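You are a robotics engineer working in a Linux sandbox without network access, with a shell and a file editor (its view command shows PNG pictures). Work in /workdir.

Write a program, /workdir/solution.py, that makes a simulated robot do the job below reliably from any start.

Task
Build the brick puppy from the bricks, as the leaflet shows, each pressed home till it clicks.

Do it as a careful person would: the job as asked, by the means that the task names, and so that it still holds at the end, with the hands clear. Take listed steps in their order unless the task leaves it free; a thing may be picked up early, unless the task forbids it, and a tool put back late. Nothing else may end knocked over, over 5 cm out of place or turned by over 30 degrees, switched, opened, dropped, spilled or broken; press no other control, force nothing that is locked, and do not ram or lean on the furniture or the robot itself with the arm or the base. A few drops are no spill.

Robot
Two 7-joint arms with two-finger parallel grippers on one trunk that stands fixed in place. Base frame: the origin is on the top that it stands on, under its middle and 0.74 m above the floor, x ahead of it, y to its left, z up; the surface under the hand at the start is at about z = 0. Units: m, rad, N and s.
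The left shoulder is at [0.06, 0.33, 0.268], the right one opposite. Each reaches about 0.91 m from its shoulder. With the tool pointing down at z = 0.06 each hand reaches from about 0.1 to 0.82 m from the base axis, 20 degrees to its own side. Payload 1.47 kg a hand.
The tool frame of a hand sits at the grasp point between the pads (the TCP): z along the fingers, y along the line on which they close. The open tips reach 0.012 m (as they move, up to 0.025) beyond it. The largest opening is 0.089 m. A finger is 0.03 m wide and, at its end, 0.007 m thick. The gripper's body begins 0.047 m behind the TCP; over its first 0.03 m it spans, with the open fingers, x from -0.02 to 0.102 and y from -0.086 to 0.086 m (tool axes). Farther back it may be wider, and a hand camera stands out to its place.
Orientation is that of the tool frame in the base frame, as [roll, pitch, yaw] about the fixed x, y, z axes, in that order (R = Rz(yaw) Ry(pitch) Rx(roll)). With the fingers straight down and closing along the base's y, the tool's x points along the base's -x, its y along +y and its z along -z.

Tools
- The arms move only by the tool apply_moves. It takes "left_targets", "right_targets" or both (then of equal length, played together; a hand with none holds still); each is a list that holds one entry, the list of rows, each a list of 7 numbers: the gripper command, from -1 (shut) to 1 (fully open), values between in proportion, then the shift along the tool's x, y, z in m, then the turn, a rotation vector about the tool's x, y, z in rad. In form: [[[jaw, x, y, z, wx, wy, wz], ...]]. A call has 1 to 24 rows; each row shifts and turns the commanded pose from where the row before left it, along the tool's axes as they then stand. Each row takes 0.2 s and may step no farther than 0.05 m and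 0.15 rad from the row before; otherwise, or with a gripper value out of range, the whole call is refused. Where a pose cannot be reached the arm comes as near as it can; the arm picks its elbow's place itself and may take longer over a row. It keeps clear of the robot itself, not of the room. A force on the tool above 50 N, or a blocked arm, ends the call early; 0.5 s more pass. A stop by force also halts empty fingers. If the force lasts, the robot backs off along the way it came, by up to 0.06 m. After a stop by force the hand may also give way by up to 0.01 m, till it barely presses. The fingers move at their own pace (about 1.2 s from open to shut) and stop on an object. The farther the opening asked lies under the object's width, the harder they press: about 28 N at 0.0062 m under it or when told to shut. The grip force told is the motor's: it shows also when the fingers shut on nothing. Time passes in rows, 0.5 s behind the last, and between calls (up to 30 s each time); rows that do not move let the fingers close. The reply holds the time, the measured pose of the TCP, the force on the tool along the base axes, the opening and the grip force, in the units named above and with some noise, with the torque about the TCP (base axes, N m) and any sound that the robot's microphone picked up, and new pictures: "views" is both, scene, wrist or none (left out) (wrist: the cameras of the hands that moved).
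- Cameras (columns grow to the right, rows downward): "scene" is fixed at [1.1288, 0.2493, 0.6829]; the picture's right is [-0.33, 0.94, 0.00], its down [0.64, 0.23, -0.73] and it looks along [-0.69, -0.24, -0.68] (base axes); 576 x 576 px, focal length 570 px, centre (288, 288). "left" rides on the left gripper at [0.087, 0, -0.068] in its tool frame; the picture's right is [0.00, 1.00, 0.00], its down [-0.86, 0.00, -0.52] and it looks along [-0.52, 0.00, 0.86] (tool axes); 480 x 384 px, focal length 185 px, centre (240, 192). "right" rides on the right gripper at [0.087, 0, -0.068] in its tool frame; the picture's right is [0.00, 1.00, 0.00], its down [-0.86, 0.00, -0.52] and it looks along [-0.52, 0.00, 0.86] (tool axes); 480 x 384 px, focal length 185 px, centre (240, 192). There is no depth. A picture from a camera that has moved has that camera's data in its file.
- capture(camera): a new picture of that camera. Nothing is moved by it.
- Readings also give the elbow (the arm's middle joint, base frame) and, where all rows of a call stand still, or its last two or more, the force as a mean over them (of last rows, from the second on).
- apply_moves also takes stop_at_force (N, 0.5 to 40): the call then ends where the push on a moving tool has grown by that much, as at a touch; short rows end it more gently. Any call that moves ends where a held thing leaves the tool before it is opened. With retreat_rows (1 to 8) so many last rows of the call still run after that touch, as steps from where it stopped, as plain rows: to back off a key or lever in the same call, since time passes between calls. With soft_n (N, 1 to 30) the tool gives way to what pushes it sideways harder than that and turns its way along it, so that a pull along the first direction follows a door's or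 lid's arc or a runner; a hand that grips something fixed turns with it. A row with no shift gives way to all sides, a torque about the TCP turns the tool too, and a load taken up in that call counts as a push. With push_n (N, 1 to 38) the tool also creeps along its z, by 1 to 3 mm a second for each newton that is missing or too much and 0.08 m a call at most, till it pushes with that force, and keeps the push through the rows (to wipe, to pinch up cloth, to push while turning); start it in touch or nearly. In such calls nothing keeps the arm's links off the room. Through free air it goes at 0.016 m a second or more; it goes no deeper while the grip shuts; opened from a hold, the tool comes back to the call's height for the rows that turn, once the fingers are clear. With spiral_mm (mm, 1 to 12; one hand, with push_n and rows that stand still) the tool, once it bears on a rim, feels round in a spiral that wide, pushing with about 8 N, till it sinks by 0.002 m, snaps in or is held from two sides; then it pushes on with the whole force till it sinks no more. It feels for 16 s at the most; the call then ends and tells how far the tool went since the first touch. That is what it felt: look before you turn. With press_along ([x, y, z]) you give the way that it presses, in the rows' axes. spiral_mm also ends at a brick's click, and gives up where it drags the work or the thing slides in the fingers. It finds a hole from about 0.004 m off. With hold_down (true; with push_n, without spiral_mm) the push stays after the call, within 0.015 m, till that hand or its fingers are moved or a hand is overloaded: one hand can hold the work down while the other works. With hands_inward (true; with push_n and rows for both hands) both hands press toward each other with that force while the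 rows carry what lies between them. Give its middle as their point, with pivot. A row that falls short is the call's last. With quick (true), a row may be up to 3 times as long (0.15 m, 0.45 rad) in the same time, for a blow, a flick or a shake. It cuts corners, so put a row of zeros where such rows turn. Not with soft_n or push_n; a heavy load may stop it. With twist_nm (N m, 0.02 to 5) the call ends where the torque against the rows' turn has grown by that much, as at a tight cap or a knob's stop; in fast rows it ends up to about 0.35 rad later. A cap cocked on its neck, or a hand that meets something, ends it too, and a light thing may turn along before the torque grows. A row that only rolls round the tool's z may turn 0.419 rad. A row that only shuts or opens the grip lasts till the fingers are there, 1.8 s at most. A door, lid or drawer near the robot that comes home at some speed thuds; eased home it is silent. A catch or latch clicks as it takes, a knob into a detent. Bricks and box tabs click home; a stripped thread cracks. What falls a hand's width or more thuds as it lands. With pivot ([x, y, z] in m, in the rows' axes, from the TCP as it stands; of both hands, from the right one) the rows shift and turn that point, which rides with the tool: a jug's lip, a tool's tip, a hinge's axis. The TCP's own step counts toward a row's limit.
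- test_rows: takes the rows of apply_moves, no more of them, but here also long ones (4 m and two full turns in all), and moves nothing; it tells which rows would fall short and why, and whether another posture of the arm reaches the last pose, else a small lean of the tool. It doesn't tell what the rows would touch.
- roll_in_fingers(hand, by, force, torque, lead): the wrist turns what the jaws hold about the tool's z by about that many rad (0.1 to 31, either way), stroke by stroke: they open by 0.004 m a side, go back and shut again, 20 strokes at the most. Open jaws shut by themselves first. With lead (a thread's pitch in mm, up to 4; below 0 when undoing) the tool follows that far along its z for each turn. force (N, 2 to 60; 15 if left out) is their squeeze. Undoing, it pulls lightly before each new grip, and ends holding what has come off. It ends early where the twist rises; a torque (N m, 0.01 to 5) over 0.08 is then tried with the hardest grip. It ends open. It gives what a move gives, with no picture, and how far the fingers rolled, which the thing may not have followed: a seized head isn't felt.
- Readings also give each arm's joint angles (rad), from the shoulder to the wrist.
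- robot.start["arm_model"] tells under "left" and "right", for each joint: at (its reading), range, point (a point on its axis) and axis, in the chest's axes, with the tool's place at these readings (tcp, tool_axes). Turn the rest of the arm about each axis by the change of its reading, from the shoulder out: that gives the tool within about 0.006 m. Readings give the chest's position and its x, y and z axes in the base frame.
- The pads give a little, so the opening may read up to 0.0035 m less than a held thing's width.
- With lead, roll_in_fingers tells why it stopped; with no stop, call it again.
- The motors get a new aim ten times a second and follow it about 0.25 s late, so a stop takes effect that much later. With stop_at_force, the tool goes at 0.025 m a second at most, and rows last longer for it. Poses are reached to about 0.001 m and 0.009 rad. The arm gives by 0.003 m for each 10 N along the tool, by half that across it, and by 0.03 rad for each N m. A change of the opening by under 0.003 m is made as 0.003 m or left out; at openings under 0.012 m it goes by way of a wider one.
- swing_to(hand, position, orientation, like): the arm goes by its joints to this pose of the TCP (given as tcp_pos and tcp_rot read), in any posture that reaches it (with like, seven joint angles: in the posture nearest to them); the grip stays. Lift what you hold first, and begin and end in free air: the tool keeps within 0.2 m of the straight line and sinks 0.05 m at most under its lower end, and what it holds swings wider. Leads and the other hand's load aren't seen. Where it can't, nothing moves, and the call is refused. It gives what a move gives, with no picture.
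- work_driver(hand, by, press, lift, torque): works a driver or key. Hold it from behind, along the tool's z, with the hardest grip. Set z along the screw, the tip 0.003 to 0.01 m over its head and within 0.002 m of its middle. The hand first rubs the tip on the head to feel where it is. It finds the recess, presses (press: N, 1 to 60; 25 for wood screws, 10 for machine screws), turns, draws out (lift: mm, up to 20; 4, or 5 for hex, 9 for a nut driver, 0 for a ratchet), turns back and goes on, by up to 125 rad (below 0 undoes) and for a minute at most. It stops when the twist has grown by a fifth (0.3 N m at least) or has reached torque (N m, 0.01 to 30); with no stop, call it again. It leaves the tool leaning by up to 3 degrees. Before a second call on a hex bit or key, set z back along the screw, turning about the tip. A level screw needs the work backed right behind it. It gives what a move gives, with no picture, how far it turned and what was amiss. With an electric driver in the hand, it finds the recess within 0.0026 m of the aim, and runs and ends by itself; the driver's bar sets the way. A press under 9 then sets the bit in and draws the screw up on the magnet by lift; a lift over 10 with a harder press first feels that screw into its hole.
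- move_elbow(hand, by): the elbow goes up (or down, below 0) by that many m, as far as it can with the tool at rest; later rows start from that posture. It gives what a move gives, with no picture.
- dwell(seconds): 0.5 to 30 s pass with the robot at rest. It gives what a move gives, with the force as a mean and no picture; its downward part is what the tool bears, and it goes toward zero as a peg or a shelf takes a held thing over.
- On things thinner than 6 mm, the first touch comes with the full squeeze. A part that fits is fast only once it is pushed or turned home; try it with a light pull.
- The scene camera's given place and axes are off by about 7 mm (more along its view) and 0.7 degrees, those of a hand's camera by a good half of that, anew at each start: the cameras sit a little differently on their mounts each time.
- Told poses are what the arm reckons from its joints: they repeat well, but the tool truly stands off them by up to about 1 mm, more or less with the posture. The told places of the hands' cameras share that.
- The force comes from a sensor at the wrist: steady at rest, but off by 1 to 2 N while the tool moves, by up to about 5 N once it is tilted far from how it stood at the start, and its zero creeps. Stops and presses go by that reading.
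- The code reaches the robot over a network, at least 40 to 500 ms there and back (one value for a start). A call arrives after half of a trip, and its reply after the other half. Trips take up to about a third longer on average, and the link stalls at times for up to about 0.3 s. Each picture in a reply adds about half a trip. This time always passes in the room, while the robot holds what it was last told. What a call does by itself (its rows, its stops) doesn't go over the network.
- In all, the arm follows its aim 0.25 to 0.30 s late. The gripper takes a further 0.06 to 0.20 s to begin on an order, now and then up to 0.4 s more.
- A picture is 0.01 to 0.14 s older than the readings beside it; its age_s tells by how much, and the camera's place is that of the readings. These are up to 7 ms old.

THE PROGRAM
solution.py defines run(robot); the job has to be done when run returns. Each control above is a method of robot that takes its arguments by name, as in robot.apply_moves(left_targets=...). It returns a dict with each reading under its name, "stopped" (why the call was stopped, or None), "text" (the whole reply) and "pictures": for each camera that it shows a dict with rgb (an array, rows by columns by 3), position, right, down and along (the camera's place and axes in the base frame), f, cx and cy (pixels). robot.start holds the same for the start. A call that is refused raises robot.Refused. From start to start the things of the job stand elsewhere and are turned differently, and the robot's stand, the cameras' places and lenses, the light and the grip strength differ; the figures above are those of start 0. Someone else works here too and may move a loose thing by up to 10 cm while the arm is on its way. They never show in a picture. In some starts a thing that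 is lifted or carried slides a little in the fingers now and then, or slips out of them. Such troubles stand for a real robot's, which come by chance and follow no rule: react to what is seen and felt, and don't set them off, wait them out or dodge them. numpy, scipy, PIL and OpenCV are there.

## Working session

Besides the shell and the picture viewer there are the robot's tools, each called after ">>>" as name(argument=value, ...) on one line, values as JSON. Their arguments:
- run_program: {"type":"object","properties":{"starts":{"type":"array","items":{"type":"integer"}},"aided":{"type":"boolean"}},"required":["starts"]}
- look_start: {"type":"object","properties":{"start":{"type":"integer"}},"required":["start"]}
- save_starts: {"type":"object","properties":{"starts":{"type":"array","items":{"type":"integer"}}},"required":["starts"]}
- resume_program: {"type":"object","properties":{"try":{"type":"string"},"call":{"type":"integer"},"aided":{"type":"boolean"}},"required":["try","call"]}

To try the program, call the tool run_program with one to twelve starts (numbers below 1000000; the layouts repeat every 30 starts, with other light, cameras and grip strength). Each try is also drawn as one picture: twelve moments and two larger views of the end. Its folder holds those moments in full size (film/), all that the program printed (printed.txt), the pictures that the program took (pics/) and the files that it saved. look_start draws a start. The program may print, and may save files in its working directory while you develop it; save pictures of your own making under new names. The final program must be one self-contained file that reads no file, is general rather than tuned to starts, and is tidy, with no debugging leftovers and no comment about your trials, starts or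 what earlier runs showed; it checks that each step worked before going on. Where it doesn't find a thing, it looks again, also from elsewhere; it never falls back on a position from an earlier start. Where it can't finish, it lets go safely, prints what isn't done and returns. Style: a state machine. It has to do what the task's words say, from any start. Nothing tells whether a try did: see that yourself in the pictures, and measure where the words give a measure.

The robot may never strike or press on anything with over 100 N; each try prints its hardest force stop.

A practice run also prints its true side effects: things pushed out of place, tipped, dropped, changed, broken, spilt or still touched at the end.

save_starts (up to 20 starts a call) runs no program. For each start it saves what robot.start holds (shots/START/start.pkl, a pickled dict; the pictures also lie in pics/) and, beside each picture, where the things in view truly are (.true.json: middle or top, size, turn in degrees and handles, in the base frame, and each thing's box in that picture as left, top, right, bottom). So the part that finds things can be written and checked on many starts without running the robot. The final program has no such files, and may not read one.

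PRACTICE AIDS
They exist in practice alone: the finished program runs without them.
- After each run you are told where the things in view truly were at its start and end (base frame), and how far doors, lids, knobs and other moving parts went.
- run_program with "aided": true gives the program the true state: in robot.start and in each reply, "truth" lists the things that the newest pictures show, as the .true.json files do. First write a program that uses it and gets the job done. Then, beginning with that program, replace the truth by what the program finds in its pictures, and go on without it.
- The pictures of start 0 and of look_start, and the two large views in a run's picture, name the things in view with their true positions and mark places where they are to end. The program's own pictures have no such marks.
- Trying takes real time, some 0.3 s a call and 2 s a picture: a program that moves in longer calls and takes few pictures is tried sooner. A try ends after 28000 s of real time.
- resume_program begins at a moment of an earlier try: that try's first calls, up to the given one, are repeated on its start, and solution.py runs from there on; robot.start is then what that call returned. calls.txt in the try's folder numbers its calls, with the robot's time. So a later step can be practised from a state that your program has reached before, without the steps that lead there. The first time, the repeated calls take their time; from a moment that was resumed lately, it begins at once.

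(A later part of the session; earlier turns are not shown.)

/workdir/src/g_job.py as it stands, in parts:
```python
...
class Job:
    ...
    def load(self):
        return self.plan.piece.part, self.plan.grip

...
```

```bash
cd /workdir; cat src/f_plan.py; cat dev/pops.py; cat dev/build.sh; cat dev/resume.py dev/begin.py; head -24 runs/019_start103/notes.txt
```

```text
# ----------------------------------------------------------------------------------------------
# Choosing grips and ways
# ----------------------------------------------------------------------------------------------

LOOK_HEIGHT = 0.07          # over a grasp
CARRY_HEIGHT = 0.045        # over a place
LOOSE_HEIGHT = 0.026        # that loose parts may have
JAW_MARGIN = 0.014
LEANS = np.array([0, .25, -.25, .5, -.45, -.6, .7, .85, 1.0, 1.12])
SKEWS = (0, .15, -.15, .3, -.3, .45, -.45)
HEADINGS = np.arange(8) * np.pi / 4


def tip_height(part):
    """How far over the part's underside the finger tips stand: over the studs round it, if they can."""
    return {COLLAR: 0.0015, TILE: 0.0025}.get(part, 0.008)


def tip_depth(opening, lean):
    """How far under the TCP the lowest corner of the fingers is."""
    return tip_reach(opening) * np.cos(lean) + FINGER_HALF_WIDTH * abs(np.sin(lean))


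def grasp(part, frame, heading, lean=0.0, roll=0.0, higher=0.0):
    """The tool pose that takes a part where it lies, and the part's width between the pads."""
    axes = rot(2, heading) @ rot(0, roll)
    rotation, up = axes @ tool_rotation(0, lean), axes[:, 2]
    corners = apply(frame, part.corners)
    width = np.ptp(corners @ rotation[:, 1])
    pad = np.array([-FINGER_HALF_WIDTH * np.clip(lean / 0.7, -1, 1), 0, tip_reach(width)])
    position = apply(frame, part.middle) - rotation @ pad
    height = (corners @ up).min() + tip_height(part) + higher + tip_depth(width, lean)
    return pose(position + (height - position @ up) * up, rotation), width


def building_grips(step):
    """The poses of the part in the tool frame with which it can be pressed on."""
    headings = (0, np.pi) if step.part.top == 'slope' else (0,)
    return [inverse(shifted(grasp(step.part, np.eye(4), heading)[0], step.grip_shift * X))
            for heading in headings]


def righting(grip):
    """The lean of the tool that sets a part, so gripped, on its feet, or else flat on a side.

    Gives with it how far that leaves the part from standing, with any miss of the lean counted thrice.
    """
    up = grip[:3, 2]
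    wanted = wrap(np.arctan2(up[0], -up[2]) + QUARTER * np.array([0, 1, -1]))
    leans = wanted.clip(LEANS.min(), LEANS.max())
    tilts = np.arccos((up[0] * np.sin(wanted) - up[2] * np.cos(wanted)).clip(-1, 1)) + 3 * abs(leans - wanted)
    return leans[tilts.argmin()], tilts.min()


def cheapest(choices):
    return min(filter(None, choices), key=lambda choice: choice.cost, default=None)


@dataclass(eq=False)
class Plan:
    """How a piece is taken. With a stopover it is only set down there, to be gripped anew."""
    piece: Piece
    pick: Reach
    grip: np.ndarray        # the piece's pose in the tool frame
    width: float
    cost: float
    lean: float = 0.0
    stopover: Reach = None


class Planner:
    """Finds grips, places and ways for the arms in the world as it is known."""

    def __init__(self, arms, world):
        self.arms, self.world = arms, world
        self.shunned = []

    def shun(self, reach, times=2):
        """Notes a failure at this pose. After two, the pose is passed over."""
        self.shunned += [(reach.arm, reach.goal)] * times

    def other(self, arm):
        return self.arms[arm is self.arms[0]]

    def _reaches(self, space, goals, height):
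        """Like Space.reaches; far postures cost more, and poses that have failed are passed over."""
        found = space.reaches(goals, height)
        for i, reach in enumerate(found):
            if reach:
                failures = sum(arm is space.arm and apart(tool, reach.goal) < 0.02 and
                               norm(turn_between(tool, reach.goal)) < 0.2 for arm, tool in self.shunned)
                reach.cost += 0.3 * norm((reach.joints - space.arm.joints) * JOINT_WEIGHTS) + 2 * failures
                found[i] = reach if failures < 2 else None
        return found

    def _among_pieces(self, arm, width, piece, squeeze):
        """The space for taking this piece; its loose neighbours may be nudged by squeeze."""
        stray = piece is self.world.stray
        boxes = [other.part.box(other.pose) for other in self.world.pieces
                 if other is not piece and apart(other.pose, piece.pose) < 0.25]
        boxes = [(frame, half - squeeze) for frame, half in boxes]
        boxes += [(frame, half - stray * squeeze / 2) for frame, half in self.world.obstacle_boxes(but=piece)]
        return Space(arm, self.world.room, tool_balls(min(width + JAW_MARGIN, WIDEST)), boxes,
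                     -0.003 if stray else -np.inf)

    def put(self, arm, step, grip, plate_shift=(0, 0, 0)):
        """The best way to bring the part, so gripped, to its place in the puppy."""
        plate = shifted(self.world.plate, plate_shift)
        turns = (0,) if step.part.top == 'slope' else (0, np.pi)
        goals = [plate @ step.place @ flat(0, 0, turn) @ inverse(grip) for turn in turns]
        found = self._reaches(Space(arm, self.world.room, tool_balls(2 * PITCH + JAW_MARGIN)),
                              goals, CARRY_HEIGHT)
        for reach in filter(None, found):
            reach.cost += 8 * apart(reach.goal @ CAMERA_MOUNT, plate)
        return cheapest(found)

    def buildable(self, plate_shift=(0, 0, 0)):
        """Whether the places still to fill are all in reach."""
        return all(any(self.put(arm, step, grip, plate_shift)
                       for arm in self.arms for grip in building_grips(step))
                   for step in LEAFLET_STEPS[len(self.world.built):])

    def plate_drag(self):
        """A pose with the shut fingers just over the plate, and a shift that brings it into reach."""
        world = self.world

        def crowding(shift):
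            frame, half = BASE.box(shifted(world.plate, shift))
            return sum(max(0.0, 0.06 - box_gap(piece.pose[:3, 3], frame, half)) for piece in world.pieces)

        shifts = [rot(2, heading) @ X * length for heading in HEADINGS for length in (0.045, 0.07, 0.1, 0.14)]
        spots = [(x, y, BASE.full_height + tip_reach(0) + 0.008) for x in (-0.08, 0, 0.08) for y in (-0.04, 0, 0.04)]
        goals = [pose(spot, tool_rotation(heading)) for spot in apply(world.plate, spots) for heading in HEADINGS]
        for shift in sorted(shifts, key=lambda shift: norm(shift) + 3 * crowding(shift)):
            corners = apply(shifted(world.plate, shift), BASE.corners)
            if not (world.room.on_table(corners, 0.02).all() and leaflet_gap(corners, world.room.leaflet).min() > 0.03
                    and self.buildable(0.6 * shift) and self.buildable(shift)):
                continue
            touches = []
            for arm in self.arms:
                starts = self._reaches(Space(arm, world.room, tool_balls(0), world.obstacle_boxes()),
                                       goals, world.structure_height() + 0.02)
                ends = Space(arm, world.room, tool_balls(0)).reaches([shifted(g, shift) for g in goals], 0.0)
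                touches += [start for start, end in zip(starts, ends)
                            if start and end and abs(start.joints - end.joints).max() < 1]
            if touches:
                return min(touches, key=lambda touch: touch.cost + 30 * apart(touch.goal, world.plate)), shift
        return None, None

    def top_touch(self, column):
        """The best pose that has the shut finger tips just over what is built at this column, or None."""
        world = self.world
        top = max((step.place[2, 3] + step.part.full_height for step in world.built if step.covers(column, 0.3)),
                  default=BASE.full_height)
        spot = apply(world.plate, ((column - 6) * PITCH, 0, top + tip_reach(0) + 0.009))
        goals = [pose(spot, tool_rotation(yaw_of(world.plate) + turn)) for turn in (QUARTER, -QUARTER)]
        return cheapest(reach for arm in self.arms for reach in self._reaches(
            Space(arm, world.room, tool_balls(0), world.obstacle_boxes()), goals, CARRY_HEIGHT))

    def direct(self, piece, step, squeeze=0.0):
        """The best plan that takes the piece straight to its place."""
        if piece is self.world.stray:
            return None
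        plans = []
        for arm in self.arms:
            space = self._among_pieces(arm, 2 * PITCH, piece, squeeze)
            for grip in building_grips(step):
                goals = [frame @ inverse(grip) for frame in piece.part.alike(piece.pose)]
                pick = cheapest(self._reaches(space, goals, LOOK_HEIGHT))
                put = pick and self.put(arm, step, grip)
                if put:
                    plans.append(Plan(piece, pick, grip, 2 * PITCH, pick.cost + put.cost))
        return cheapest(plans)

    def _leaning_picks(self, piece, squeeze):
        """Ways to take a piece with a leaning hand, each with the lean that sets it down best."""
        axes = [sign * axis for axis in piece.pose[:3, :3].T if abs(axis[2]) < 0.6 for sign in (1, -1)]
        heights = piece.part.height * np.array((0, 0.2, 0.4) if piece is self.world.stray else (0,))
        for arm, closing, skew, higher in product(self.arms, axes, SKEWS, heights):
            heading, roll = np.arctan2(closing[1], closing[0]) - QUARTER + skew, np.arcsin(closing[2])
            goals, widths = zip(*(grasp(piece.part, piece.pose, heading, lean, roll, higher) for lean in LEANS))
            if widths[0] > WIDEST - JAW_MARGIN:
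                continue
            space = self._among_pieces(arm, widths[0], piece, squeeze)
            for lean, pick in zip(LEANS, self._reaches(space, goals, LOOK_HEIGHT)):
                if pick:
                    grip = inverse(pick.goal) @ piece.pose
                    end, tilt = righting(grip)
                    cost = (pick.cost + 6 * abs(skew) + abs(lean) + abs(end) + 4 * tilt + 15 * widths[0]
                            + 4 * higher / piece.part.height)
                    yield Plan(piece, pick, grip, widths[0], cost, lean), end

    def _free_spots(self, piece):
        """Clear places on the table in easy reach, the best first."""
        world, spots = self.world, GROUND[::6, ::6].reshape(-1, 3)
        spots = spots[world.room.on_table(spots, 0.08)]
        gaps = [norm(spots - other.pose[:3, 3]) - norm(other.part.half) for other in world.pieces
                if other is not piece]
        gaps += [box_gap(spots, *box) for box in world.obstacle_boxes() + world.room.clutter]
        gaps += [leaflet_gap(spots, world.room.leaflet) - 0.04, norm(spots) - 0.15]
        ranges = np.array([norm(spots - arm.chain.shoulder * [1, 1, 0]) for arm in self.arms])
        gap = np.min(gaps + [ranges.min(0) - 0.2], axis=0)
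        cost = (0.5 * norm(spots - piece.pose[:3, 3]) + norm(spots - world.plate[:3, 3])
                + 15 * (0.075 - gap).clip(0) + 5 * (ranges.min(0) - 0.58).clip(0))
        chosen = []
        for i in np.argsort(cost):
            if gap[i] > 0.045 and all(norm(spots[i] - spot) > 0.07 for spot in chosen):
                chosen.append(spots[i])
        return chosen[:20]

    def stopover(self, plan, lean, step):
        """The best way to set the piece down with this lean, where it can be taken anew."""
        arm, part = plan.pick.arm, plan.piece.part
        space = self._among_pieces(arm, plan.width, plan.piece, 0.0)
        for spot in self._free_spots(plan.piece):
            space.boxes = space.boxes + [other.part.box(other.pose) for other in self.world.pieces if
                                         other is not plan.piece and norm(other.pose[:3, 3] - spot) < 0.2]
            goals = []
            for heading in HEADINGS:
                frame = pose(rotation=tool_rotation(heading, lean)) @ plan.grip
                low = min(apply(frame, part.hull)[:, 2].min(), -tip_depth(plan.width, lean) - 0.001)
                position = np.r_[(spot - apply(frame, part.middle))[:2], -low]
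                goals.append(pose(position, tool_rotation(heading, lean)))
            for reach in sorted(filter(None, self._reaches(space, goals, CARRY_HEIGHT)), key=lambda r: r.cost
                                + 0.3 * norm((r.joints - plan.pick.joints) * JOINT_WEIGHTS))[:3]:
                lying = reach.goal @ plan.grip
                if tilt_of(lying) > 0.3 or self.direct(Piece(part, flat(*lying[:2, 3], yaw_of(lying))), step):
                    return reach
        return None

    def relay(self, piece, step, squeeze=0.0):
        """The best plan that brings the piece to a better place, or sets it on its feet."""
        for plan, lean in sorted(self._leaning_picks(piece, squeeze), key=lambda pair: pair[0].cost)[:8]:
            plan.stopover = self.stopover(plan, lean, step)
            if plan.stopover:
                return plan
        return None

    def fetch(self, step):
        """The best plan for any loose piece of the step's kind; a stray comes first."""
        for pieces, squeeze, way in product(([self.world.stray], self.world.pieces), (0.0, 0.006),
                                            (self.direct, self.relay)):
            plan = cheapest([way(piece, step, squeeze) for piece in pieces if piece and piece.part is step.part])
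            if plan:
                return plan
        return None

    def open_space(self, arm, load=None, others=None):
        """The space for travelling, with a load (part, grip) or without."""
        tool = np.vstack([tool_balls(arm.opening)] + ([part_balls(*load)] if load else []))
        floor = max(LOOSE_HEIGHT, self.world.structure_height() * self.world.plate_lost)
        return Space(arm, self.world.room, tool, self.world.obstacle_boxes(), floor, others)

    def viewpoint(self, point, height, arms=None, headings=HEADINGS):
        """The best pose from which a hand's camera looks down at the point."""
        for up, back in ((0, -0.04), (0, 0.02), (0.06, -0.03), (0.06, 0.06), (0.12, 0.14), (0.2, 0.26)):
            goals = [pose(point * [1, 1, 0] + (height + up) * Z - back * rot(2, heading) @ X,
                          tool_rotation(heading)) for heading in headings]
            best = cheapest([reach for arm in arms or self.arms
                             for reach in self._reaches(self.open_space(arm), goals, 0.0)])
            if best:
                return best
        return None

    def parkings(self, arm, swept):
        """Folded postures of this arm that are clear of the swept balls, the best first."""
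        goals = [pose(arm.chain.shoulder + rot(2, bearing) @ (radius, 0, up), tool_rotation(bearing + turn))
                 for bearing in np.arange(-1.8, 1.0, 0.2) * arm.chain.mirror[1]
                 for radius, up in ((0.2, 0.08), (0.26, 0.08), (0.36, 0.08), (0.3, 0.18), (0.42, 0.16))
                 for turn in (np.pi, QUARTER, -QUARTER)]
        found = list(filter(None, self._reaches(self.open_space(arm), goals, 0.0)))
        for reach in found:
            balls = arm.balls(reach.joints[None])[INNER_BALLS:]
            reach.cost += 40 * max(0.0, 0.2 - (ball_gap(balls[:, :3], swept) - balls[:, 3]).min())
        return [reach.joints for reach in sorted(found, key=lambda reach: reach.cost)[:6]]

    def _make_way(self, arm, swept, gap):
        """Parks the arm if it is nearer than this to the swept balls."""
        balls = arm.balls()[INNER_BALLS:]
        if (ball_gap(balls[:, :3], swept) - balls[:, 3]).min() < gap:
            for parking in self.parkings(arm, swept):
                way = self.open_space(arm, others=self.other(arm).balls()).route(arm.joints, parking)
                if way and all(arm.swing(posture) for posture in way):
                    break

    def travel(self, arm, joints, load=None):
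        """Moves the arm to the posture; the other arm makes way first. Tells if it got there."""
        other = self.other(arm)
        for gap in (ARM_GAP + 0.04, 0.25):
            route = self.open_space(arm, load).route(arm.joints, joints)
            if route is None:
                return False
            ends = [arm.joints] + route
            self._make_way(other, arm.balls(np.vstack([np.linspace(a, b, 8) for a, b in zip(ends, route)])), gap)
            route = self.open_space(arm, load, other.balls()).route(arm.joints, joints)
            if route and all(arm.swing(posture) for posture in route):
                return True
            if arm.stopped:
                break
        return False
import re,glob,sys
for d in sorted(sum([glob.glob('/workdir/runs/'+a+'*') for a in sys.argv[1:]],[])):
    st=''; out=[]; net=0
    for l in open(d+'/notes.txt'):
        if l.startswith('STATE'): st=l.split()[1][:7]+l.split()[2]; n=int(l.split()[2])
        m=re.search(r"heard: ([a-z, ]*)",l)
        if m:
            k=m.group(1); net+=k.count('click')-k.count('pop')
            if 'pop' in k or k.count('click')>1 or (out and out[-1][0]==n and 'click' in k) or (net>n+1):
                f=re.search(r'F (\[.*?\])',l).group(1)
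                out.append((n,'%s %s %s %s net%+d'%(l.split()[0],st,k.replace(' ',''),f.replace(' ',''),net-n-1)))
    print(d[-12:],'net',net,'; '.join(o for _,o in out))
#!/bin/bash
# build.sh final | dev | truth
cd /workdir
case $1 in
 final) cat src/*.py > solution.py;;
 dev) cat src/*.py dev/trace.py dev/wrap.py > solution.py;;
 drops) cat src/*.py dev/trace.py dev/inject.py dev/wrap.py > solution.py;;
 truth) cat src/*.py dev/truthworld.py dev/trace.py dev/wrap.py > solution.py;;
esac
python -m py_compile solution.py && wc -l solution.py


def _resumed(self, _old=Job.run):
    d = _pickle.loads(_SNAP); w = self.world
    vars(w.room).update(d['room']); w.trims = d['trims']; w.plate, w.plate_doubt = d['plate'], 0.2
    w.built = list(LEAFLET_STEPS[:d['n']]); w.pieces = [Piece(PARTS[i], f, 0.6, scores={PARTS[i]: 0}) for i, f in d['pieces']]
    self.arms[0].clicks, self.arms[1].clicks = d['net'], 0
    for arm in self.arms:
        arm.jaw = 2 * arm.opening / WIDEST - 1
    state = _begin(self)
    while state is not State.DONE:
        state = self.enter(state)


Job.run = _resumed


def _begin(self):
    global LEG_COLUMNS
    for c in (7, 3, 8, 6, 10):
        LEG_COLUMNS = (c,)
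        self.firm(); print(c, 'due', self.clicks_due(), self.arm.hand, self.arm.tool[:3, 3])
    return State.FINISH
  #1 apply left 1221.8  [0.5373, -0.13, 0.264] F [-0.3, 1.0, 0.3] w 0.0036 
  #2 swing left 1224.4  [0.5488, -0.118, 0.1939] F [0.0, 1.0, 0.2] w 0.0036 
  #3 apply left 1227.1 {'stop_at_force': 5} [0.5488, -0.1179, 0.1485] F [-0.2, 0.9, 0.5] w 0.0036 
  #4 apply left 1230.1 {'stop_at_force': 3} [0.549, -0.1183, 0.1401] F [-0.1, 1.1, 1.1] w 0.0036 ["stopped in row 12 (left hand): the force on the tool changed by as much as was asked; the commanded pose now lies on the row's line, as far along as the tool got"]
  #5 apply left 1231.4  [0.5486, -0.1179, 0.1399] F [0.3, 0.3, 4.4] w 0.0036 
  #6 apply left 1232.7  [0.5486, -0.118, 0.1397] F [-1.3, 1.8, 8.2] w 0.0033 
  #7 apply left 1234.0  [0.5481, -0.118, 0.1396] F [0.4, -0.2, 10.9] w 0.0033 
  #8 apply left 1235.2  [0.5479, -0.1182, 0.1394] F [-1.2, 0.2, 13.4] w 0.0036 
  #9 apply left 1237.1  [0.5476, -0.1192, 0.1394] F [-1.1, 0.1, 16.7] w 0.0 
  #10 apply left 1238.4  [0.5475, -0.1191, 0.1394] F [-0.6, -0.2, 19.3] w 0.0 
  #11 apply left 1239.6  [0.5474, -0.119, 0.1393] F [-0.5, -0.4, 22.7] w 0.0 
  #12 apply left 1240.9  [0.5473, -0.1189, 0.1393] F [0.4, 0.1, 25.9] w 0.0 
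  #13 apply left 1242.2  [0.5473, -0.119, 0.1392] F [-1.1, 1.5, 30.0] w 0.0 
  #14 apply left 1243.7  [0.5472, -0.1189, 0.1392] F [-0.9, 1.6, 33.4] w 0.0 
  #15 apply left 1244.8  [0.5471, -0.1188, 0.1392] F [-0.7, 1.0, 35.5] w 0.0 
  #16 apply left 1245.6  [0.5472, -0.1189, 0.1392] F [-0.7, 1.4, 36.7] w 0.0 
  #17 apply left 1246.5  [0.5468, -0.1188, 0.139] F [0.2, 0.2, 37.3] w 0.0 
  #18 apply left 1250.5  [0.549, -0.1178, 0.1401] F [0.2, 1.7, 3.0] w 0.0036 ['stopped in row 17 (left hand): the held thing left the tool; the commanded pose is now the measured one']
  #19 apply left 1251.8  [0.5484, -0.1179, 0.1844] F [0.1, 1.1, 0.1] w 0.004 
  #20 swing left 1252.8  [0.5087, -0.1675, 0.1662] F [-0.1, 1.2, 0.6] w 0.004 
  #21 apply left 1255.5 {'stop_at_force': 5} [0.5089, -0.168, 0.121] F [-0.1, 1.0, 0.5] w 0.004 
  #22 apply left 1258.6 {'stop_at_force': 3} [0.5087, -0.1681, 0.1125] F [-0.5, 1.1, 1.1] w 0.004 ["stopped in row 12 (left hand): the force on the tool changed by as much as was asked; the commanded pose now lies on the row's line, as far along as the tool got"]
  #23 apply left 1259.9  [0.5087, -0.1682, 0.1125] F [0.2, 0.6, 4.2] w 0.004 
  #24 apply left 1261.2  [0.5087, -0.1681, 0.1123] F [-0.7, 0.1, 7.5] w 0.004 
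```

```bash
cd /workdir; python dev/pops.py 014 015 016 017 018; cat dev/trace.py dev/wrap.py; ls runs/018_start103; head -5 runs/018_start103/calls.txt
```

```text
# ---- development: state trace ----
_SEATS = []


def _enter(self, state):
    n = len(self.world.built)
    note('STATE', state.name, n, LEAFLET_STEPS[n].part.name if n < 14 else '', 'cpu %.0f' % _time.process_time(),
         ('RELAY lean %.2f' % self.plan.lean) if state is State.GRASP and self.plan.stopover else '')
    if state is State.CHECK and self.holding and _BIAS:
        goal = self.measure()
        if goal is not None:
            note('BIAS', n, self.arm.hand, ((inverse(self.arm.tool) @ goal)[:3, 3] * 1000).round(2), (turn_between(self.arm.tool, goal) * 1000).round(0))
    if state is State.PRESS:
        _SEATS.append(n)
        note('GOAL', n, self.seatings, self.goal[:3, 3], 'yaw %.4f' % yaw_of(self.goal))
    try:
        return getattr(self, state.name.lower())()
    except (self.robot.Refused, ArithmeticError, ValueError, cv2.error) as error:
        print(_traceback.format_exc()[-700:])
        if state is State.FINISH:
            return self.report()
        return self.setback(f'{state.name} failed ({error})', State.RECOVER if self.world.room.walls else state)


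def _setback(self, trouble, then=State.RECOVER, _old=Job.setback):
    note('SETBACK', trouble)
    print('#%d [%d] %s' % (self.robot.count, len(self.world.built), trouble))
    return _old(self, trouble, then)


def _report(self, _old=Job.report):
    print('presses', ''.join(str(min(9, _SEATS.count(n))) for n in range(14)))
    return _old(self)


def _wrapped(name, show):
    old = getattr(World, name)

    def method(self, *a):
        result = old(self, *a)
        note('SAW', name, show(self, result, *a))
        return result
    setattr(World, name, method)


_wrapped('held', lambda w, r, view, part, grip: None if r is None else ((inverse(view.tool) @ r - grip)[:3, 3] * 1000).round(2))
_wrapped('gripped', lambda w, r, *a: None if r is None else (r[:3, 3] * 1000).round(1))
_wrapped('find_plate', lambda w, r, *a: None if r is None else (r[:3, 3], round(yaw_of(r), 4)))
_wrapped('confirm', lambda w, r, *a: r)
_wrapped('calibrate', lambda w, r, hand, views: (r, len(views), r and (w.trims[hand][:3, 3] * 1000).round(1)))
_wrapped('scan', lambda w, r, view: [(p.part.name, *p.pose[:2, 3].round(3).tolist(), round(float(tilt_of(p.pose)), 1)) for p in w.pieces if p.fresh])
_BIAS = True
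Job.enter, Job.setback, Job.report = _enter, _setback, _report


def _inspect(self, views, part, near, _old=World.inspect):
    _old(self, views, part, near)
    s, robot = self.stray, self.arms[0].robot
    odd = [(t['name'], t['centre'], t['yaw'], t['tilt']) for t in (getattr(robot, 'last', {}).get('truth') or [])
           if 'leaflet' not in t['name'] and t.get('tilt', 0) > 3]
    note('INSPECTED', len(views), part.name, near.round(3), 'stray', s and (apply(s.pose, s.part.full_height / 2 * Z).round(3), round(np.degrees(yaw_of(s.pose))), round(np.degrees(tilt_of(s.pose)))), 'true', odd)


World.inspect = _inspect


# ---- development wrapper (not part of the final program) ----
import pickle as _pickle, time as _time, traceback as _traceback
np.set_printoptions(precision=4, suppress=True, linewidth=160)
_LOG = []


def note(*a):
    text = ' '.join(map(str, a))
    _LOG.append(('note', text, None))
    with open('notes.txt', 'a') as f:
        f.write(text + '\n')


def _strip(reply):
    if not isinstance(reply, dict):
        return reply
    r = dict(reply)
    r['pictures'] = {k: {a: b for a, b in p.items() if a != 'rgb'} for k, p in (reply.get('pictures') or {}).items()}
    return r


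class _Recorder:
    def __init__(self, robot):
        self._robot, self.start, self.Refused = robot, robot.start, robot.Refused
        self.last = robot.start
        self.count = 0
        _LOG.append(('start', {}, _strip(robot.start)))

    def __getattr__(self, name):
        method = getattr(self._robot, name)

        def call(**kw):
            self.count += 1
            try:
                reply = method(**kw)
            except self.Refused as e:
                _LOG.append((name, kw, str(e)))
                note('  #%d REFUSED' % self.count, name, e)
                raise
            _LOG.append((name, kw, _strip(reply)))
            self.last = reply
            hand = kw.get('hand') or kw.get('camera') or ('left' if 'left_targets' in kw else 'right')
            extra = [l[:200] for l in reply['text'].split('\n') if not l.startswith(('time', 'left', 'right', 'chest'))]
            opts = {k: v for k, v in kw.items() if k in ('stop_at_force', 'push_n')}
            if hand + '_tcp_pos' in reply:
                note('  #%d' % self.count, name[:5], hand, reply.get('time'), opts or '', reply[hand + '_tcp_pos'], 'F', reply[hand + '_ft_force'],
                     'w', reply[hand + '_grip_width'], extra or '')
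            else:
                note('  #%d' % self.count, name, hand, extra)
            return reply
        return call


_run = run


def run(robot):
    t0 = _time.time()
    try:
        _run(_Recorder(robot))
    finally:
        _pickle.dump(_LOG, open('log.pkl', 'wb'))
        print('real %.0f s, cpu %.0f s' % (_time.time() - t0, _time.process_time()))
calls.txt
film
film.png
log.pkl
notes.txt
pics
printed.txt
solution.py
1 0.9 s move_elbow
2 2.8 s apply_moves
3 4.0 s move_elbow
4 5.8 s apply_moves
5 6.7 s apply_movesTraceback (most recent call last):
  File "/workdir/dev/pops.py", line 4, in <module>
    for l in open(d+'/notes.txt'):
             ~~~~^^^^^^^^^^^^^^^^
FileNotFoundError: [Errno 2] No such file or directory: '/workdir/runs/014_start32/notes.txt'
```

```bash
cd /workdir; python dev/pops.py 016 017 018; ls runs | head -40
```

```text
/016_start35 net 14 
/016_start36 net 5 
/016_start37 net 14 
/016_start39 net 13 #442 PRESS11 pop [-0.1,-1.0,9.8] net-2; #447 PRESS11 click [0.2,-0.1,1.0] net-1
/016_start40 net 9 
/016_start41 net 14 
/016_start42 net 2 
/016_start43 net 14 
/017_start74 net 14 
/017_start75 net 1 
/017_start76 net 7 
/017_start77 net 7 
/017_start78 net 8 
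/017_start79 net 12 #2447 PRESS13 pop [-1.7,0.1,11.7] net-2; #2555 PRESS13 click [-0.7,-1.7,1.5] net-1; #3007 PRESS13 pop,click [-0.6,-0.8,1.7] net-1; #3016 PRESS13 pop [-1.1,0.2,18.2] net-2; #3018 PRESS13 click [-0.2,-1.2,1.4] net-1; #3027 PRESS13 pop [-2.8,-1.1,17.3] net-2; #3030 PRESS13 click [-0.8,-1.0,2.1] net-1; #3052 PRESS13 pop [-2.0,-1.2,12.2] net-2; #3057 PRESS13 click [-0.7,-1.2,1.8] net-1; #3100 PRESS13 pop [-1.5,-1.4,11.6] net-2
/017_start80 net 13 #2240 PRESS13 pop,click [-1.6,0.5,9.6] net-1; #2253 PRESS13 pop [-2.1,0.5,0.3] net-2; #2258 PRESS13 click [-1.5,0.1,18.1] net-1; #2260 PRESS13 pop [-2.5,-0.1,2.5] net-2; #2297 PRESS13 pop,click [-2.9,0.9,15.2] net-2; #2390 PRESS13 click [-2.0,-0.2,16.5] net-1; #2393 PRESS13 pop [-2.7,-0.8,2.1] net-2; #2434 PRESS13 pop [-3.9,-1.4,16.4] net-3; #2436 PRESS13 click,pop [-3.1,0.6,18.7] net-3; #2586 PRESS13 click [-1.6,0.3,16.3] net-2; #2596 PRESS_T13 click,pop,click [-3.1,-1.0,15.8] net-1; #2599 PRESS_T13 pop [-3.9,-1.6,27.5] net-2; #2601 PRESS_T13 click [-1.7,0.4,-0.1] net-1; #2609 PRESS_T13 pop [-3.0,-0.9,18.5] net-2; #2614 PRESS_T13 click [-1.7,-0.2,1.9] net-1; #2685 PRESS13 pop [-0.6,0.3,4.3] net-2; #2686 PRESS13 click [-0.8,-0.2,8.1] net-1; #2689 PRESS13 pop [-1.6,0.6,17.6] net-2; #2691 PRESS13 click [0.0,-0.8,1.8] net-1; #2699 PRESS13 pop [-0.8,0.8,12.2] net-2; #2703 PRESS13 click [-0.8,-0.2,0.6] net-1; #2719 PRESS13 pop [-1.1,1.0,12.1] net-2; #2724 PRESS13 click [-0.8,-0.1,-0.7] net-1; #2732 PRESS13 pop [-0.8,0.3,0.4] net-2; #2917 PRESS13 pop [-0.8,0.6,3.7] net-3; #2923 PRESS13 click [-0.4,-0.3,1.4] net-2; #2941 PRESS13 pop [-1.1,0.7,3.4] net-3; #3011 PRESS13 click [-1.5,0.5,15.2] net-2; #3195 PRESS_T13 click [-1.6,0.8,30.2] net-1
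/017_start82 net 12 
018_start100 net 14 
018_start101 net 14 
018_start102 net 14 #297 PRESS_T5 pop,click [0.1,0.2,0.2] net+0
018_start103 net 13 #249 CHECK3 pop [0.5,-0.3,0.3] net-1; #562 PRESS11 click,pop [0.1,-0.9,12.0] net-1; #563 PRESS11 click,pop [0.1,-1.5,16.0] net-1; #566 PRESS11 click [0.9,-0.7,0.8] net+0; #652 PRESS13 pop [-0.3,1.0,10.2] net-2; #666 PRESS_T13 click [-0.2,0.8,12.4] net-1
018_start104 net 14 
/018_start95 net 14 
/018_start96 net 12 #702 SET_DOW11 pop,click [1.3,-1.3,2.6] net+0; #725 SET_DOW11 pop [0.3,-0.7,-0.3] net-1; #730 SET_DOW11 click [0.5,-0.4,-1.0] net+0; #731 SET_DOW11 pop [0.3,-1.3,-1.2] net-1; #753 SET_DOW11 click [0.3,-0.9,-0.6] net+0; #754 SET_DOW11 pop [0.3,-0.4,0.3] net-1; #755 FINISH11 click [0.7,-0.8,0.2] net+0
/018_start97 net 14 
/018_start98 net 14 
/018_start99 net 14 
003_start8
004_start8
005_start8
006_start8
007_start8
008_start8
009_start30
009_start31
010_start31
011_start32
011_start33
012_start32
013_start32
014_start32
015_start32
015_start33
015_start34
015_start51
016_start35
016_start36
016_start37
016_start39
016_start40
016_start41
016_start42
016_start43
017_start74
017_start75
017_start76
017_start77
017_start78
017_start79
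017_start80
017_start82
018_start100
018_start101
018_start102
018_start103
018_start104
018_start95
```

```bash
cd /workdir; cat > dev/wr.py <<'E'
import pickle,sys,numpy as np,re
from scipy.spatial.transform import Rotation
np.set_printoptions(precision=1,suppress=True,linewidth=170)
run,a,b=sys.argv[1],int(sys.argv[2]),int(sys.argv[3])
L=pickle.load(open('/workdir/runs/%s/log.pkl'%run,'rb'))
n=0; yaw=0; ref=None
for name,kw,r in L:
    if name=='note':
        if kw.startswith('SAW find_plate') and 'None' not in kw: yaw=float(kw.split(',')[-1].strip(' )').replace('np.float64(',''))
        if a<=n<=b and not kw.startswith('  #'): print(kw[:150])
        continue
    if name=='start': continue
    n+=1
    if a<=n<=b and isinstance(r,dict):
        h=kw.get('hand') or ('left' if 'left_targets' in kw else 'right')
        R=Rotation.from_euler('z',-yaw).as_matrix()
        p=R@np.array(r[h+'_tcp_pos'])*1000; q=Rotation.from_euler('xyz',r[h+'_tcp_rot'])
        if ref is None: ref=p,q
        heard=[l[7:] for l in r['text'].split('\n') if 'heard' in l]
        print(n,h[0],'p',p-ref[0],'r',R@(q*ref[1].inv()).as_rotvec()*1000,'F',R@np.array(r[h+'_ft_force']),'T',(R@np.array(r[h+'_ft_torque'])*1000).round(0),'w %.1f'%(r[h+'_grip_width']*1000),*heard)
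E
python dev/wr.py 018_start103 555 570; echo; python dev/wr.py 018_start103 645 680; echo;  python dev/wr.py 016_start39 436 452
```

```text
555 r p [0. 0. 0.] r [0. 0. 0.] F [-0.1 -0.3  0.4] T [ 63. -14.  10.] w 31.7
556 r p [  0.3   0.8 -24.5] r [0. 2. 0.] F [ 0.  -0.5  0.1] T [ 67. -36.  10.] w 31.7
557 r p [  0.1   1.  -25.2] r [0. 2. 0.] F [-0.4 -0.8  0.4] T [121. -70.  20.] w 31.7
SAW held [-0.02 -0.23  0.01]
SAW find_plate (array([ 0.54  , -0.1327,  0.0002]), np.float64(0.8903))
STATE PRESS 11 black 2x4 brick cpu 152 
GOAL 11 0 [ 0.541  -0.1334  0.1225] yaw -0.6830
558 r p [  1.2   1.1 -29.9] r [0. 2. 0.] F [-0.2 -0.8  0.6] T [113. -76.   0.] w 31.7
559 r p [  1.    1.1 -30.2] r [-0. -2. -0.] F [-0.9 -0.3  5. ] T [147. -87.  10.] w 31.7
560 r p [  0.8   1.2 -30.4] r [-3. -5. -1.] F [ 0.  -1.3  7.3] T [111. -90.  10.] w 31.7
561 r p [  0.6   1.2 -32.7] r [-3. -7. -1.] F [ 0.6 -1.3  8.9] T [ 166. -110.    0.] w 31.7
562 r p [  0.6   1.3 -33.4] r [-3. -9. -1.] F [-0.6 -0.6 12. ] T [208. -50. -10.] w 31.7 click, pop
563 r p [  0.3   1.5 -33.4] r [ -4. -10.  -0.] F [-1.1 -1.  16. ] T [215.  20.   0.] w 31.7 click, pop
564 r p [  0.4   1.5 -33.4] r [ -4. -10.  -0.] F [-2.2 -0.8 17.7] T [247. -19.  10.] w 31.7
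565 r p [  0.3   1.5 -33.4] r [ -6. -12.   0.] F [-0.8 -0.8 18.7] T [237.  25.   0.] w 31.7
566 r p [ -0.1   2.1 -33.4] r [ 1. -0.  0.] F [ 0.  -1.1  0.8] T [ 115. -126.  -30.] w 31.7 click
STATE CHECK 11 black 2x4 brick cpu 152 
567 r p [ -0.1   2.1 -33.4] r [ 1. -0.  0.] F [ 0.3 -0.9  0.1] T [171. -68. -10.] w 31.7
SAW held [-0.03 -0.19  0.01]
SAW find_plate (array([ 0.5388, -0.1327,  0.0001]), np.float64(0.89))
BIAS 11 right [ 0.2  -0.17 -0.35] [-2.  3.  0.]
568 r p [  0.    2.1 -33.4] r [ 1. -0.  0.] F [-0.1 -0.8 -0.2] T [125. -27.  10.] w 46.5
569 r p [ 0.7  2.4 22.1] r [ 1. -2. -0.] F [-0.6 -0.7  0.2] T [132. -99.  20.] w 46.5
570 r p [ 0.6  2.4 21.8] r [ 2. -0.  0.] F [-0.4 -0.8  0.4] T [143. -65.   0.] w 46.5
SAW find_plate (array([ 0.539 , -0.1326,  0.    ]), np.float64(0.8904))
SAW confirm True
STATE CHOOSE 12 beige slope cpu 153 
STATE APPROACH 12 beige slope cpu 153 

645 l p [0. 0. 0.] r [0. 0. 0.] F [0.5 0.4 0.4] T [-61.  92.   0.] w 31.7
SAW held [0.01 0.12 0.  ]
SAW find_plate (array([ 0.5397, -0.1306,  0.0001]), np.float64(0.8947))
STATE ALIGN 13 brown tile cpu 171 
646 l p [ -1.    0.3 -13.3] r [-1.  0.  0.] F [0.6 0.7 0.9] T [-105.   83.    0.] w 31.7
647 l p [ -1.   -0.2 -36. ] r [0. 0. 0.] F [0.6 0.7 0.7] T [-89.  95.  10.] w 31.7
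648 l p [ -1.   -0.2 -35.9] r [0. 0. 0.] F [0.7 0.8 0.6] T [-138.  108.    0.] w 31.7
SAW held [0.09 0.08 0.  ]
SAW find_plate (array([ 0.5393, -0.1308,  0.0002]), np.float64(0.8942))
STATE PRESS 13 brown tile cpu 171 
GOAL 13 0 [ 0.5398 -0.1309  0.1367] yaw -2.2509
649 l p [ -0.9  -0.4 -41.8] r [0. 0. 0.] F [0.8 0.9 1.1] T [-135.  136.    0.] w 31.7
650 l p [ -0.8   0.2 -41.8] r [-5.2  0.   0. ] F [ 0.8 -0.3  4.5] T [-127.  142.   10.] w 31.7
651 l p [ -0.9   0.1 -42.1] r [-7.2  2.   0. ] F [0.8 1.5 8.3] T [-50. 126.  10.] w 31.7
652 l p [ -0.7   0.3 -42.2] r [-10.2   2.1   0. ] F [ 0.6  0.9 10.2] T [-102.  111.    0.] w 31.7 pop
653 l p [ -1.    0.6 -43.7] r [-10.2   2.1   0. ] F [ 0.   0.3 12.3] T [-3. 36. 10.] w 31.7
654 l p [ -1.2   0.9 -43.7] r [-14.2   1.1   0. ] F [ 0.2  0.  15.6] T [41. 45. 10.] w 31.7
655 l p [ -1.2   0.9 -43.8] r [-14.2  -0.9   0. ] F [ 0.4  0.8 18. ] T [131.  28.  10.] w 31.7
656 l p [ -1.2   0.9 -43.8] r [-14.2  -0.9   0. ] F [ 0.2  1.5 19.6] T [184.  -6.   0.] w 31.7
657 l p [ -1.    1.2 -43.7] r [-5.2  0.   0. ] F [0.5 1.3 3.1] T [-241.   76.    0.] w 31.7
STATE PRESS_TOP 13 brown tile cpu 171 
658 l p [ -1.    1.3 -44.2] r [-3.2  0.   0. ] F [0.7 0.8 0.5] T [-102.  111.    0.] w 45.5
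659 l p [ -1.2  -0.4 -30. ] r [-3.2  0.   0. ] F [0.6 0.5 0.5] T [-61.  92.   0.] w 45.5
660 l p [ -1.2  -0.4 -30. ] r [-3.2  0.   0. ] F [0.5 0.4 0.3] T [-53.  98.   0.] w 3.3
661 l p [ -0.9  -0.2 -32. ] r [-3.2  0.   0. ] F [0.5 0.4 0.8] T [-67. 100.   0.] w 3.3
662 l p [ -1.1  -0.4 -39.8] r [-6.2  0.   0. ] F [0.3 0.5 1.1] T [-94.  53.   0.] w 3.3
663 l p [ -1.1   0.6 -40.4] r [-3.2  0.   0. ] F [0.4 0.6 4.4] T [-113.   76.   10.] w 0.0
664 l p [ -1.2   0.5 -40.5] r [-5.2  0.   0. ] F [0.7 1.4 7.4] T [-83.  87.   0.] w 0.0
665 l p [ -1.2   0.7 -41.4] r [-8.2  0.   0. ] F [0.4 0.7 9.6] T [-92.  67.   0.] w 0.0
666 l p [ -1.2   0.9 -42.4] r [-14.2   1.1   0. ] F [ 0.5  0.7 12.4] T [-119.   84.    0.] w 0.0 click
667 l p [ -1.2   1.1 -42.4] r [-19.2   2.1  -0.9] F [ 0.7  0.3 15.8] T [-130.  114.   10.] w 0.0
668 l p [ -1.3   1.2 -42.5] r [-23.2   2.1   0.1] F [ 0.4  0.1 18.7] T [-120.   70.    0.] w 0.0
669 l p [ -1.3   1.3 -42.6] r [-26.2   1.1   0.1] F [ 0.3  0.4 21.7] T [-106.   69.    0.] w 0.0
670 l p [ -1.3   1.3 -42.6] r [-30.2   1.2   0.1] F [ 0.3  0.1 23.9] T [-138.   43.    0.] w 0.0
671 l p [ -1.3   1.3 -42.7] r [-31.2   1.2   0.1] F [ 0.5  2.3 27.9] T [-75.  30.  10.] w 0.0
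672 l p [ -1.3   1.4 -42.7] r [-34.2   2.2   0.1] F [ 0.5  0.9 28.5] T [-145.   37.    0.] w 0.0
673 l p [ -1.3   1.4 -42.6] r [-36.2   2.2  -0.9] F [ 0.3 -0.8 29.4] T [-158.   53.    0.] w 0.0
674 l p [ -1.5   0.7 -41.8] r [-2.2 -2.   0. ] F [1.4 1.8 3.9] T [-119.   84.  -10.] w 0.0
675 l p [ -1.6   0.7 -41.8] r [-2.2 -2.   0. ] F [1.5 1.7 3.9] T [-97.  89.   0.] w 0.0
676 l p [ -1.5   0.7 -32.3] r [ 3. -0. -0.] F [0.6 0.9 0.2] T [-117.   98.   10.] w 4.0
677 l p [ -1.5   0.2 -41.8] r [0. 0. 0.] F [0.5 1.2 1.1] T [-121.  134.    0.] w 0.0
678 l p [ -1.4   0.9 -41.8] r [ 5. -0. -0.] F [0.5 1.4 3.7] T [-139.   93.    0.] w 0.0
679 l p [ -1.4   0.9 -41.9] r [ 2. -0. -0.] F [0.7 1.7 7.3] T [-94. 117.  10.] w 0.0
680 l p [ -1.4   1.2 -42. ] r [-5.2  1.   0. ] F [ 0.3 -1.2  9.9] T [-158.  117.    0.] w 0.0

436 r p [0. 0. 0.] r [0. 0. 0.] F [ 0.4 -0.2  0.5] T [22. 69.  0.] w 31.6
437 r p [-0.7 -0.8 -0.2] r [0. 0. 0.] F [ 0.2 -0.4  0.2] T [ 45.  23. -10.] w 31.6
438 r p [ 0.3 -1.5  0. ] r [0. 0. 0.] F [ 0.2 -0.4  0.2] T [ 59.  21. -20.] w 31.6
439 r p [ 0.4 -0.  -0.3] r [0. 0. 0.] F [ 0.1 -0.6  0.2] T [ 81.  26. -10.] w 31.6
440 r p [ 0.5 -0.3 -5.3] r [0. 0. 0.] F [ 0.2 -0.7  0.4] T [ 89.  32. -10.] w 31.6
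441 r p [ 0.7 -0.4 -5.3] r [-2.  0. -0.] F [-0.1 -0.6  5.2] T [132.  91.   0.] w 31.6
442 r p [ 0.5 -0.5 -5.4] r [-2. -3. -0.] F [-0.8 -0.5  9.8] T [193. 127.   0.] w 31.6 pop
443 r p [ 0.2 -0.4 -5.6] r [-2.1 -7.  -0. ] F [ 0.   0.3 12.6] T [200.  69. -10.] w 31.6
444 r p [ 0.1 -0.3 -5.6] r [ -4.1 -10.   -0. ] F [-0.5  0.5 17. ] T [271. 125. -10.] w 31.6
445 r p [-0.1 -0.2 -5.7] r [ -5.1 -12.    0. ] F [ 0.3 -0.4 17.7] T [276. 103.   0.] w 31.6
446 r p [-0.  -0.1 -5.7] r [ -5.1 -12.   -2. ] F [-1.2 -0.6 19.8] T [257. 126.  10.] w 31.6
447 r p [ 0.1 -0.1 -5.6] r [0. 0. 0.] F [ 0.  -0.2  1. ] T [ 38.  17. -10.] w 31.6 click
STATE CHECK 11 black 2x4 brick cpu 96 
448 r p [ 0.1 -0.1 -5.6] r [0. 0. 0.] F [-0.1 -0.1  0.5] T [ 20. -10. -10.] w 31.6
SAW held [-0.14 -0.09  0.  ]
SAW find_plate (array([ 0.5573, -0.2028, -0.    ]), np.float64(0.9023))
BIAS 11 right [0.81 0.06 3.79] [-4.  2. -1.]
449 r p [ 0.2 -0.  -5.7] r [0. 0. 0.] F [ 0.2 -0.4  0.5] T [ 59.  21. -20.] w 45.6
450 r p [ 0.4 -0.2 49.2] r [0. 0. 0.] F [0.1 0.1 0.3] T [ -5.  22. -20.] w 45.6
451 r p [ 0.5 -0.2 49. ] r [0. 0. 0.] F [-0.  -0.1  0.6] T [ 14.  -2. -20.] w 45.6
SAW find_plate (array([ 0.5572, -0.2031, -0.0001]), np.float64(0.9016))
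SAW confirm False
452 r p [ 3.9 40.  22.1] r [   0.1    2.  -110. ] F [ 0.1 -0.3  0.4] T [ 66.  14. -20.] w 45.6
```

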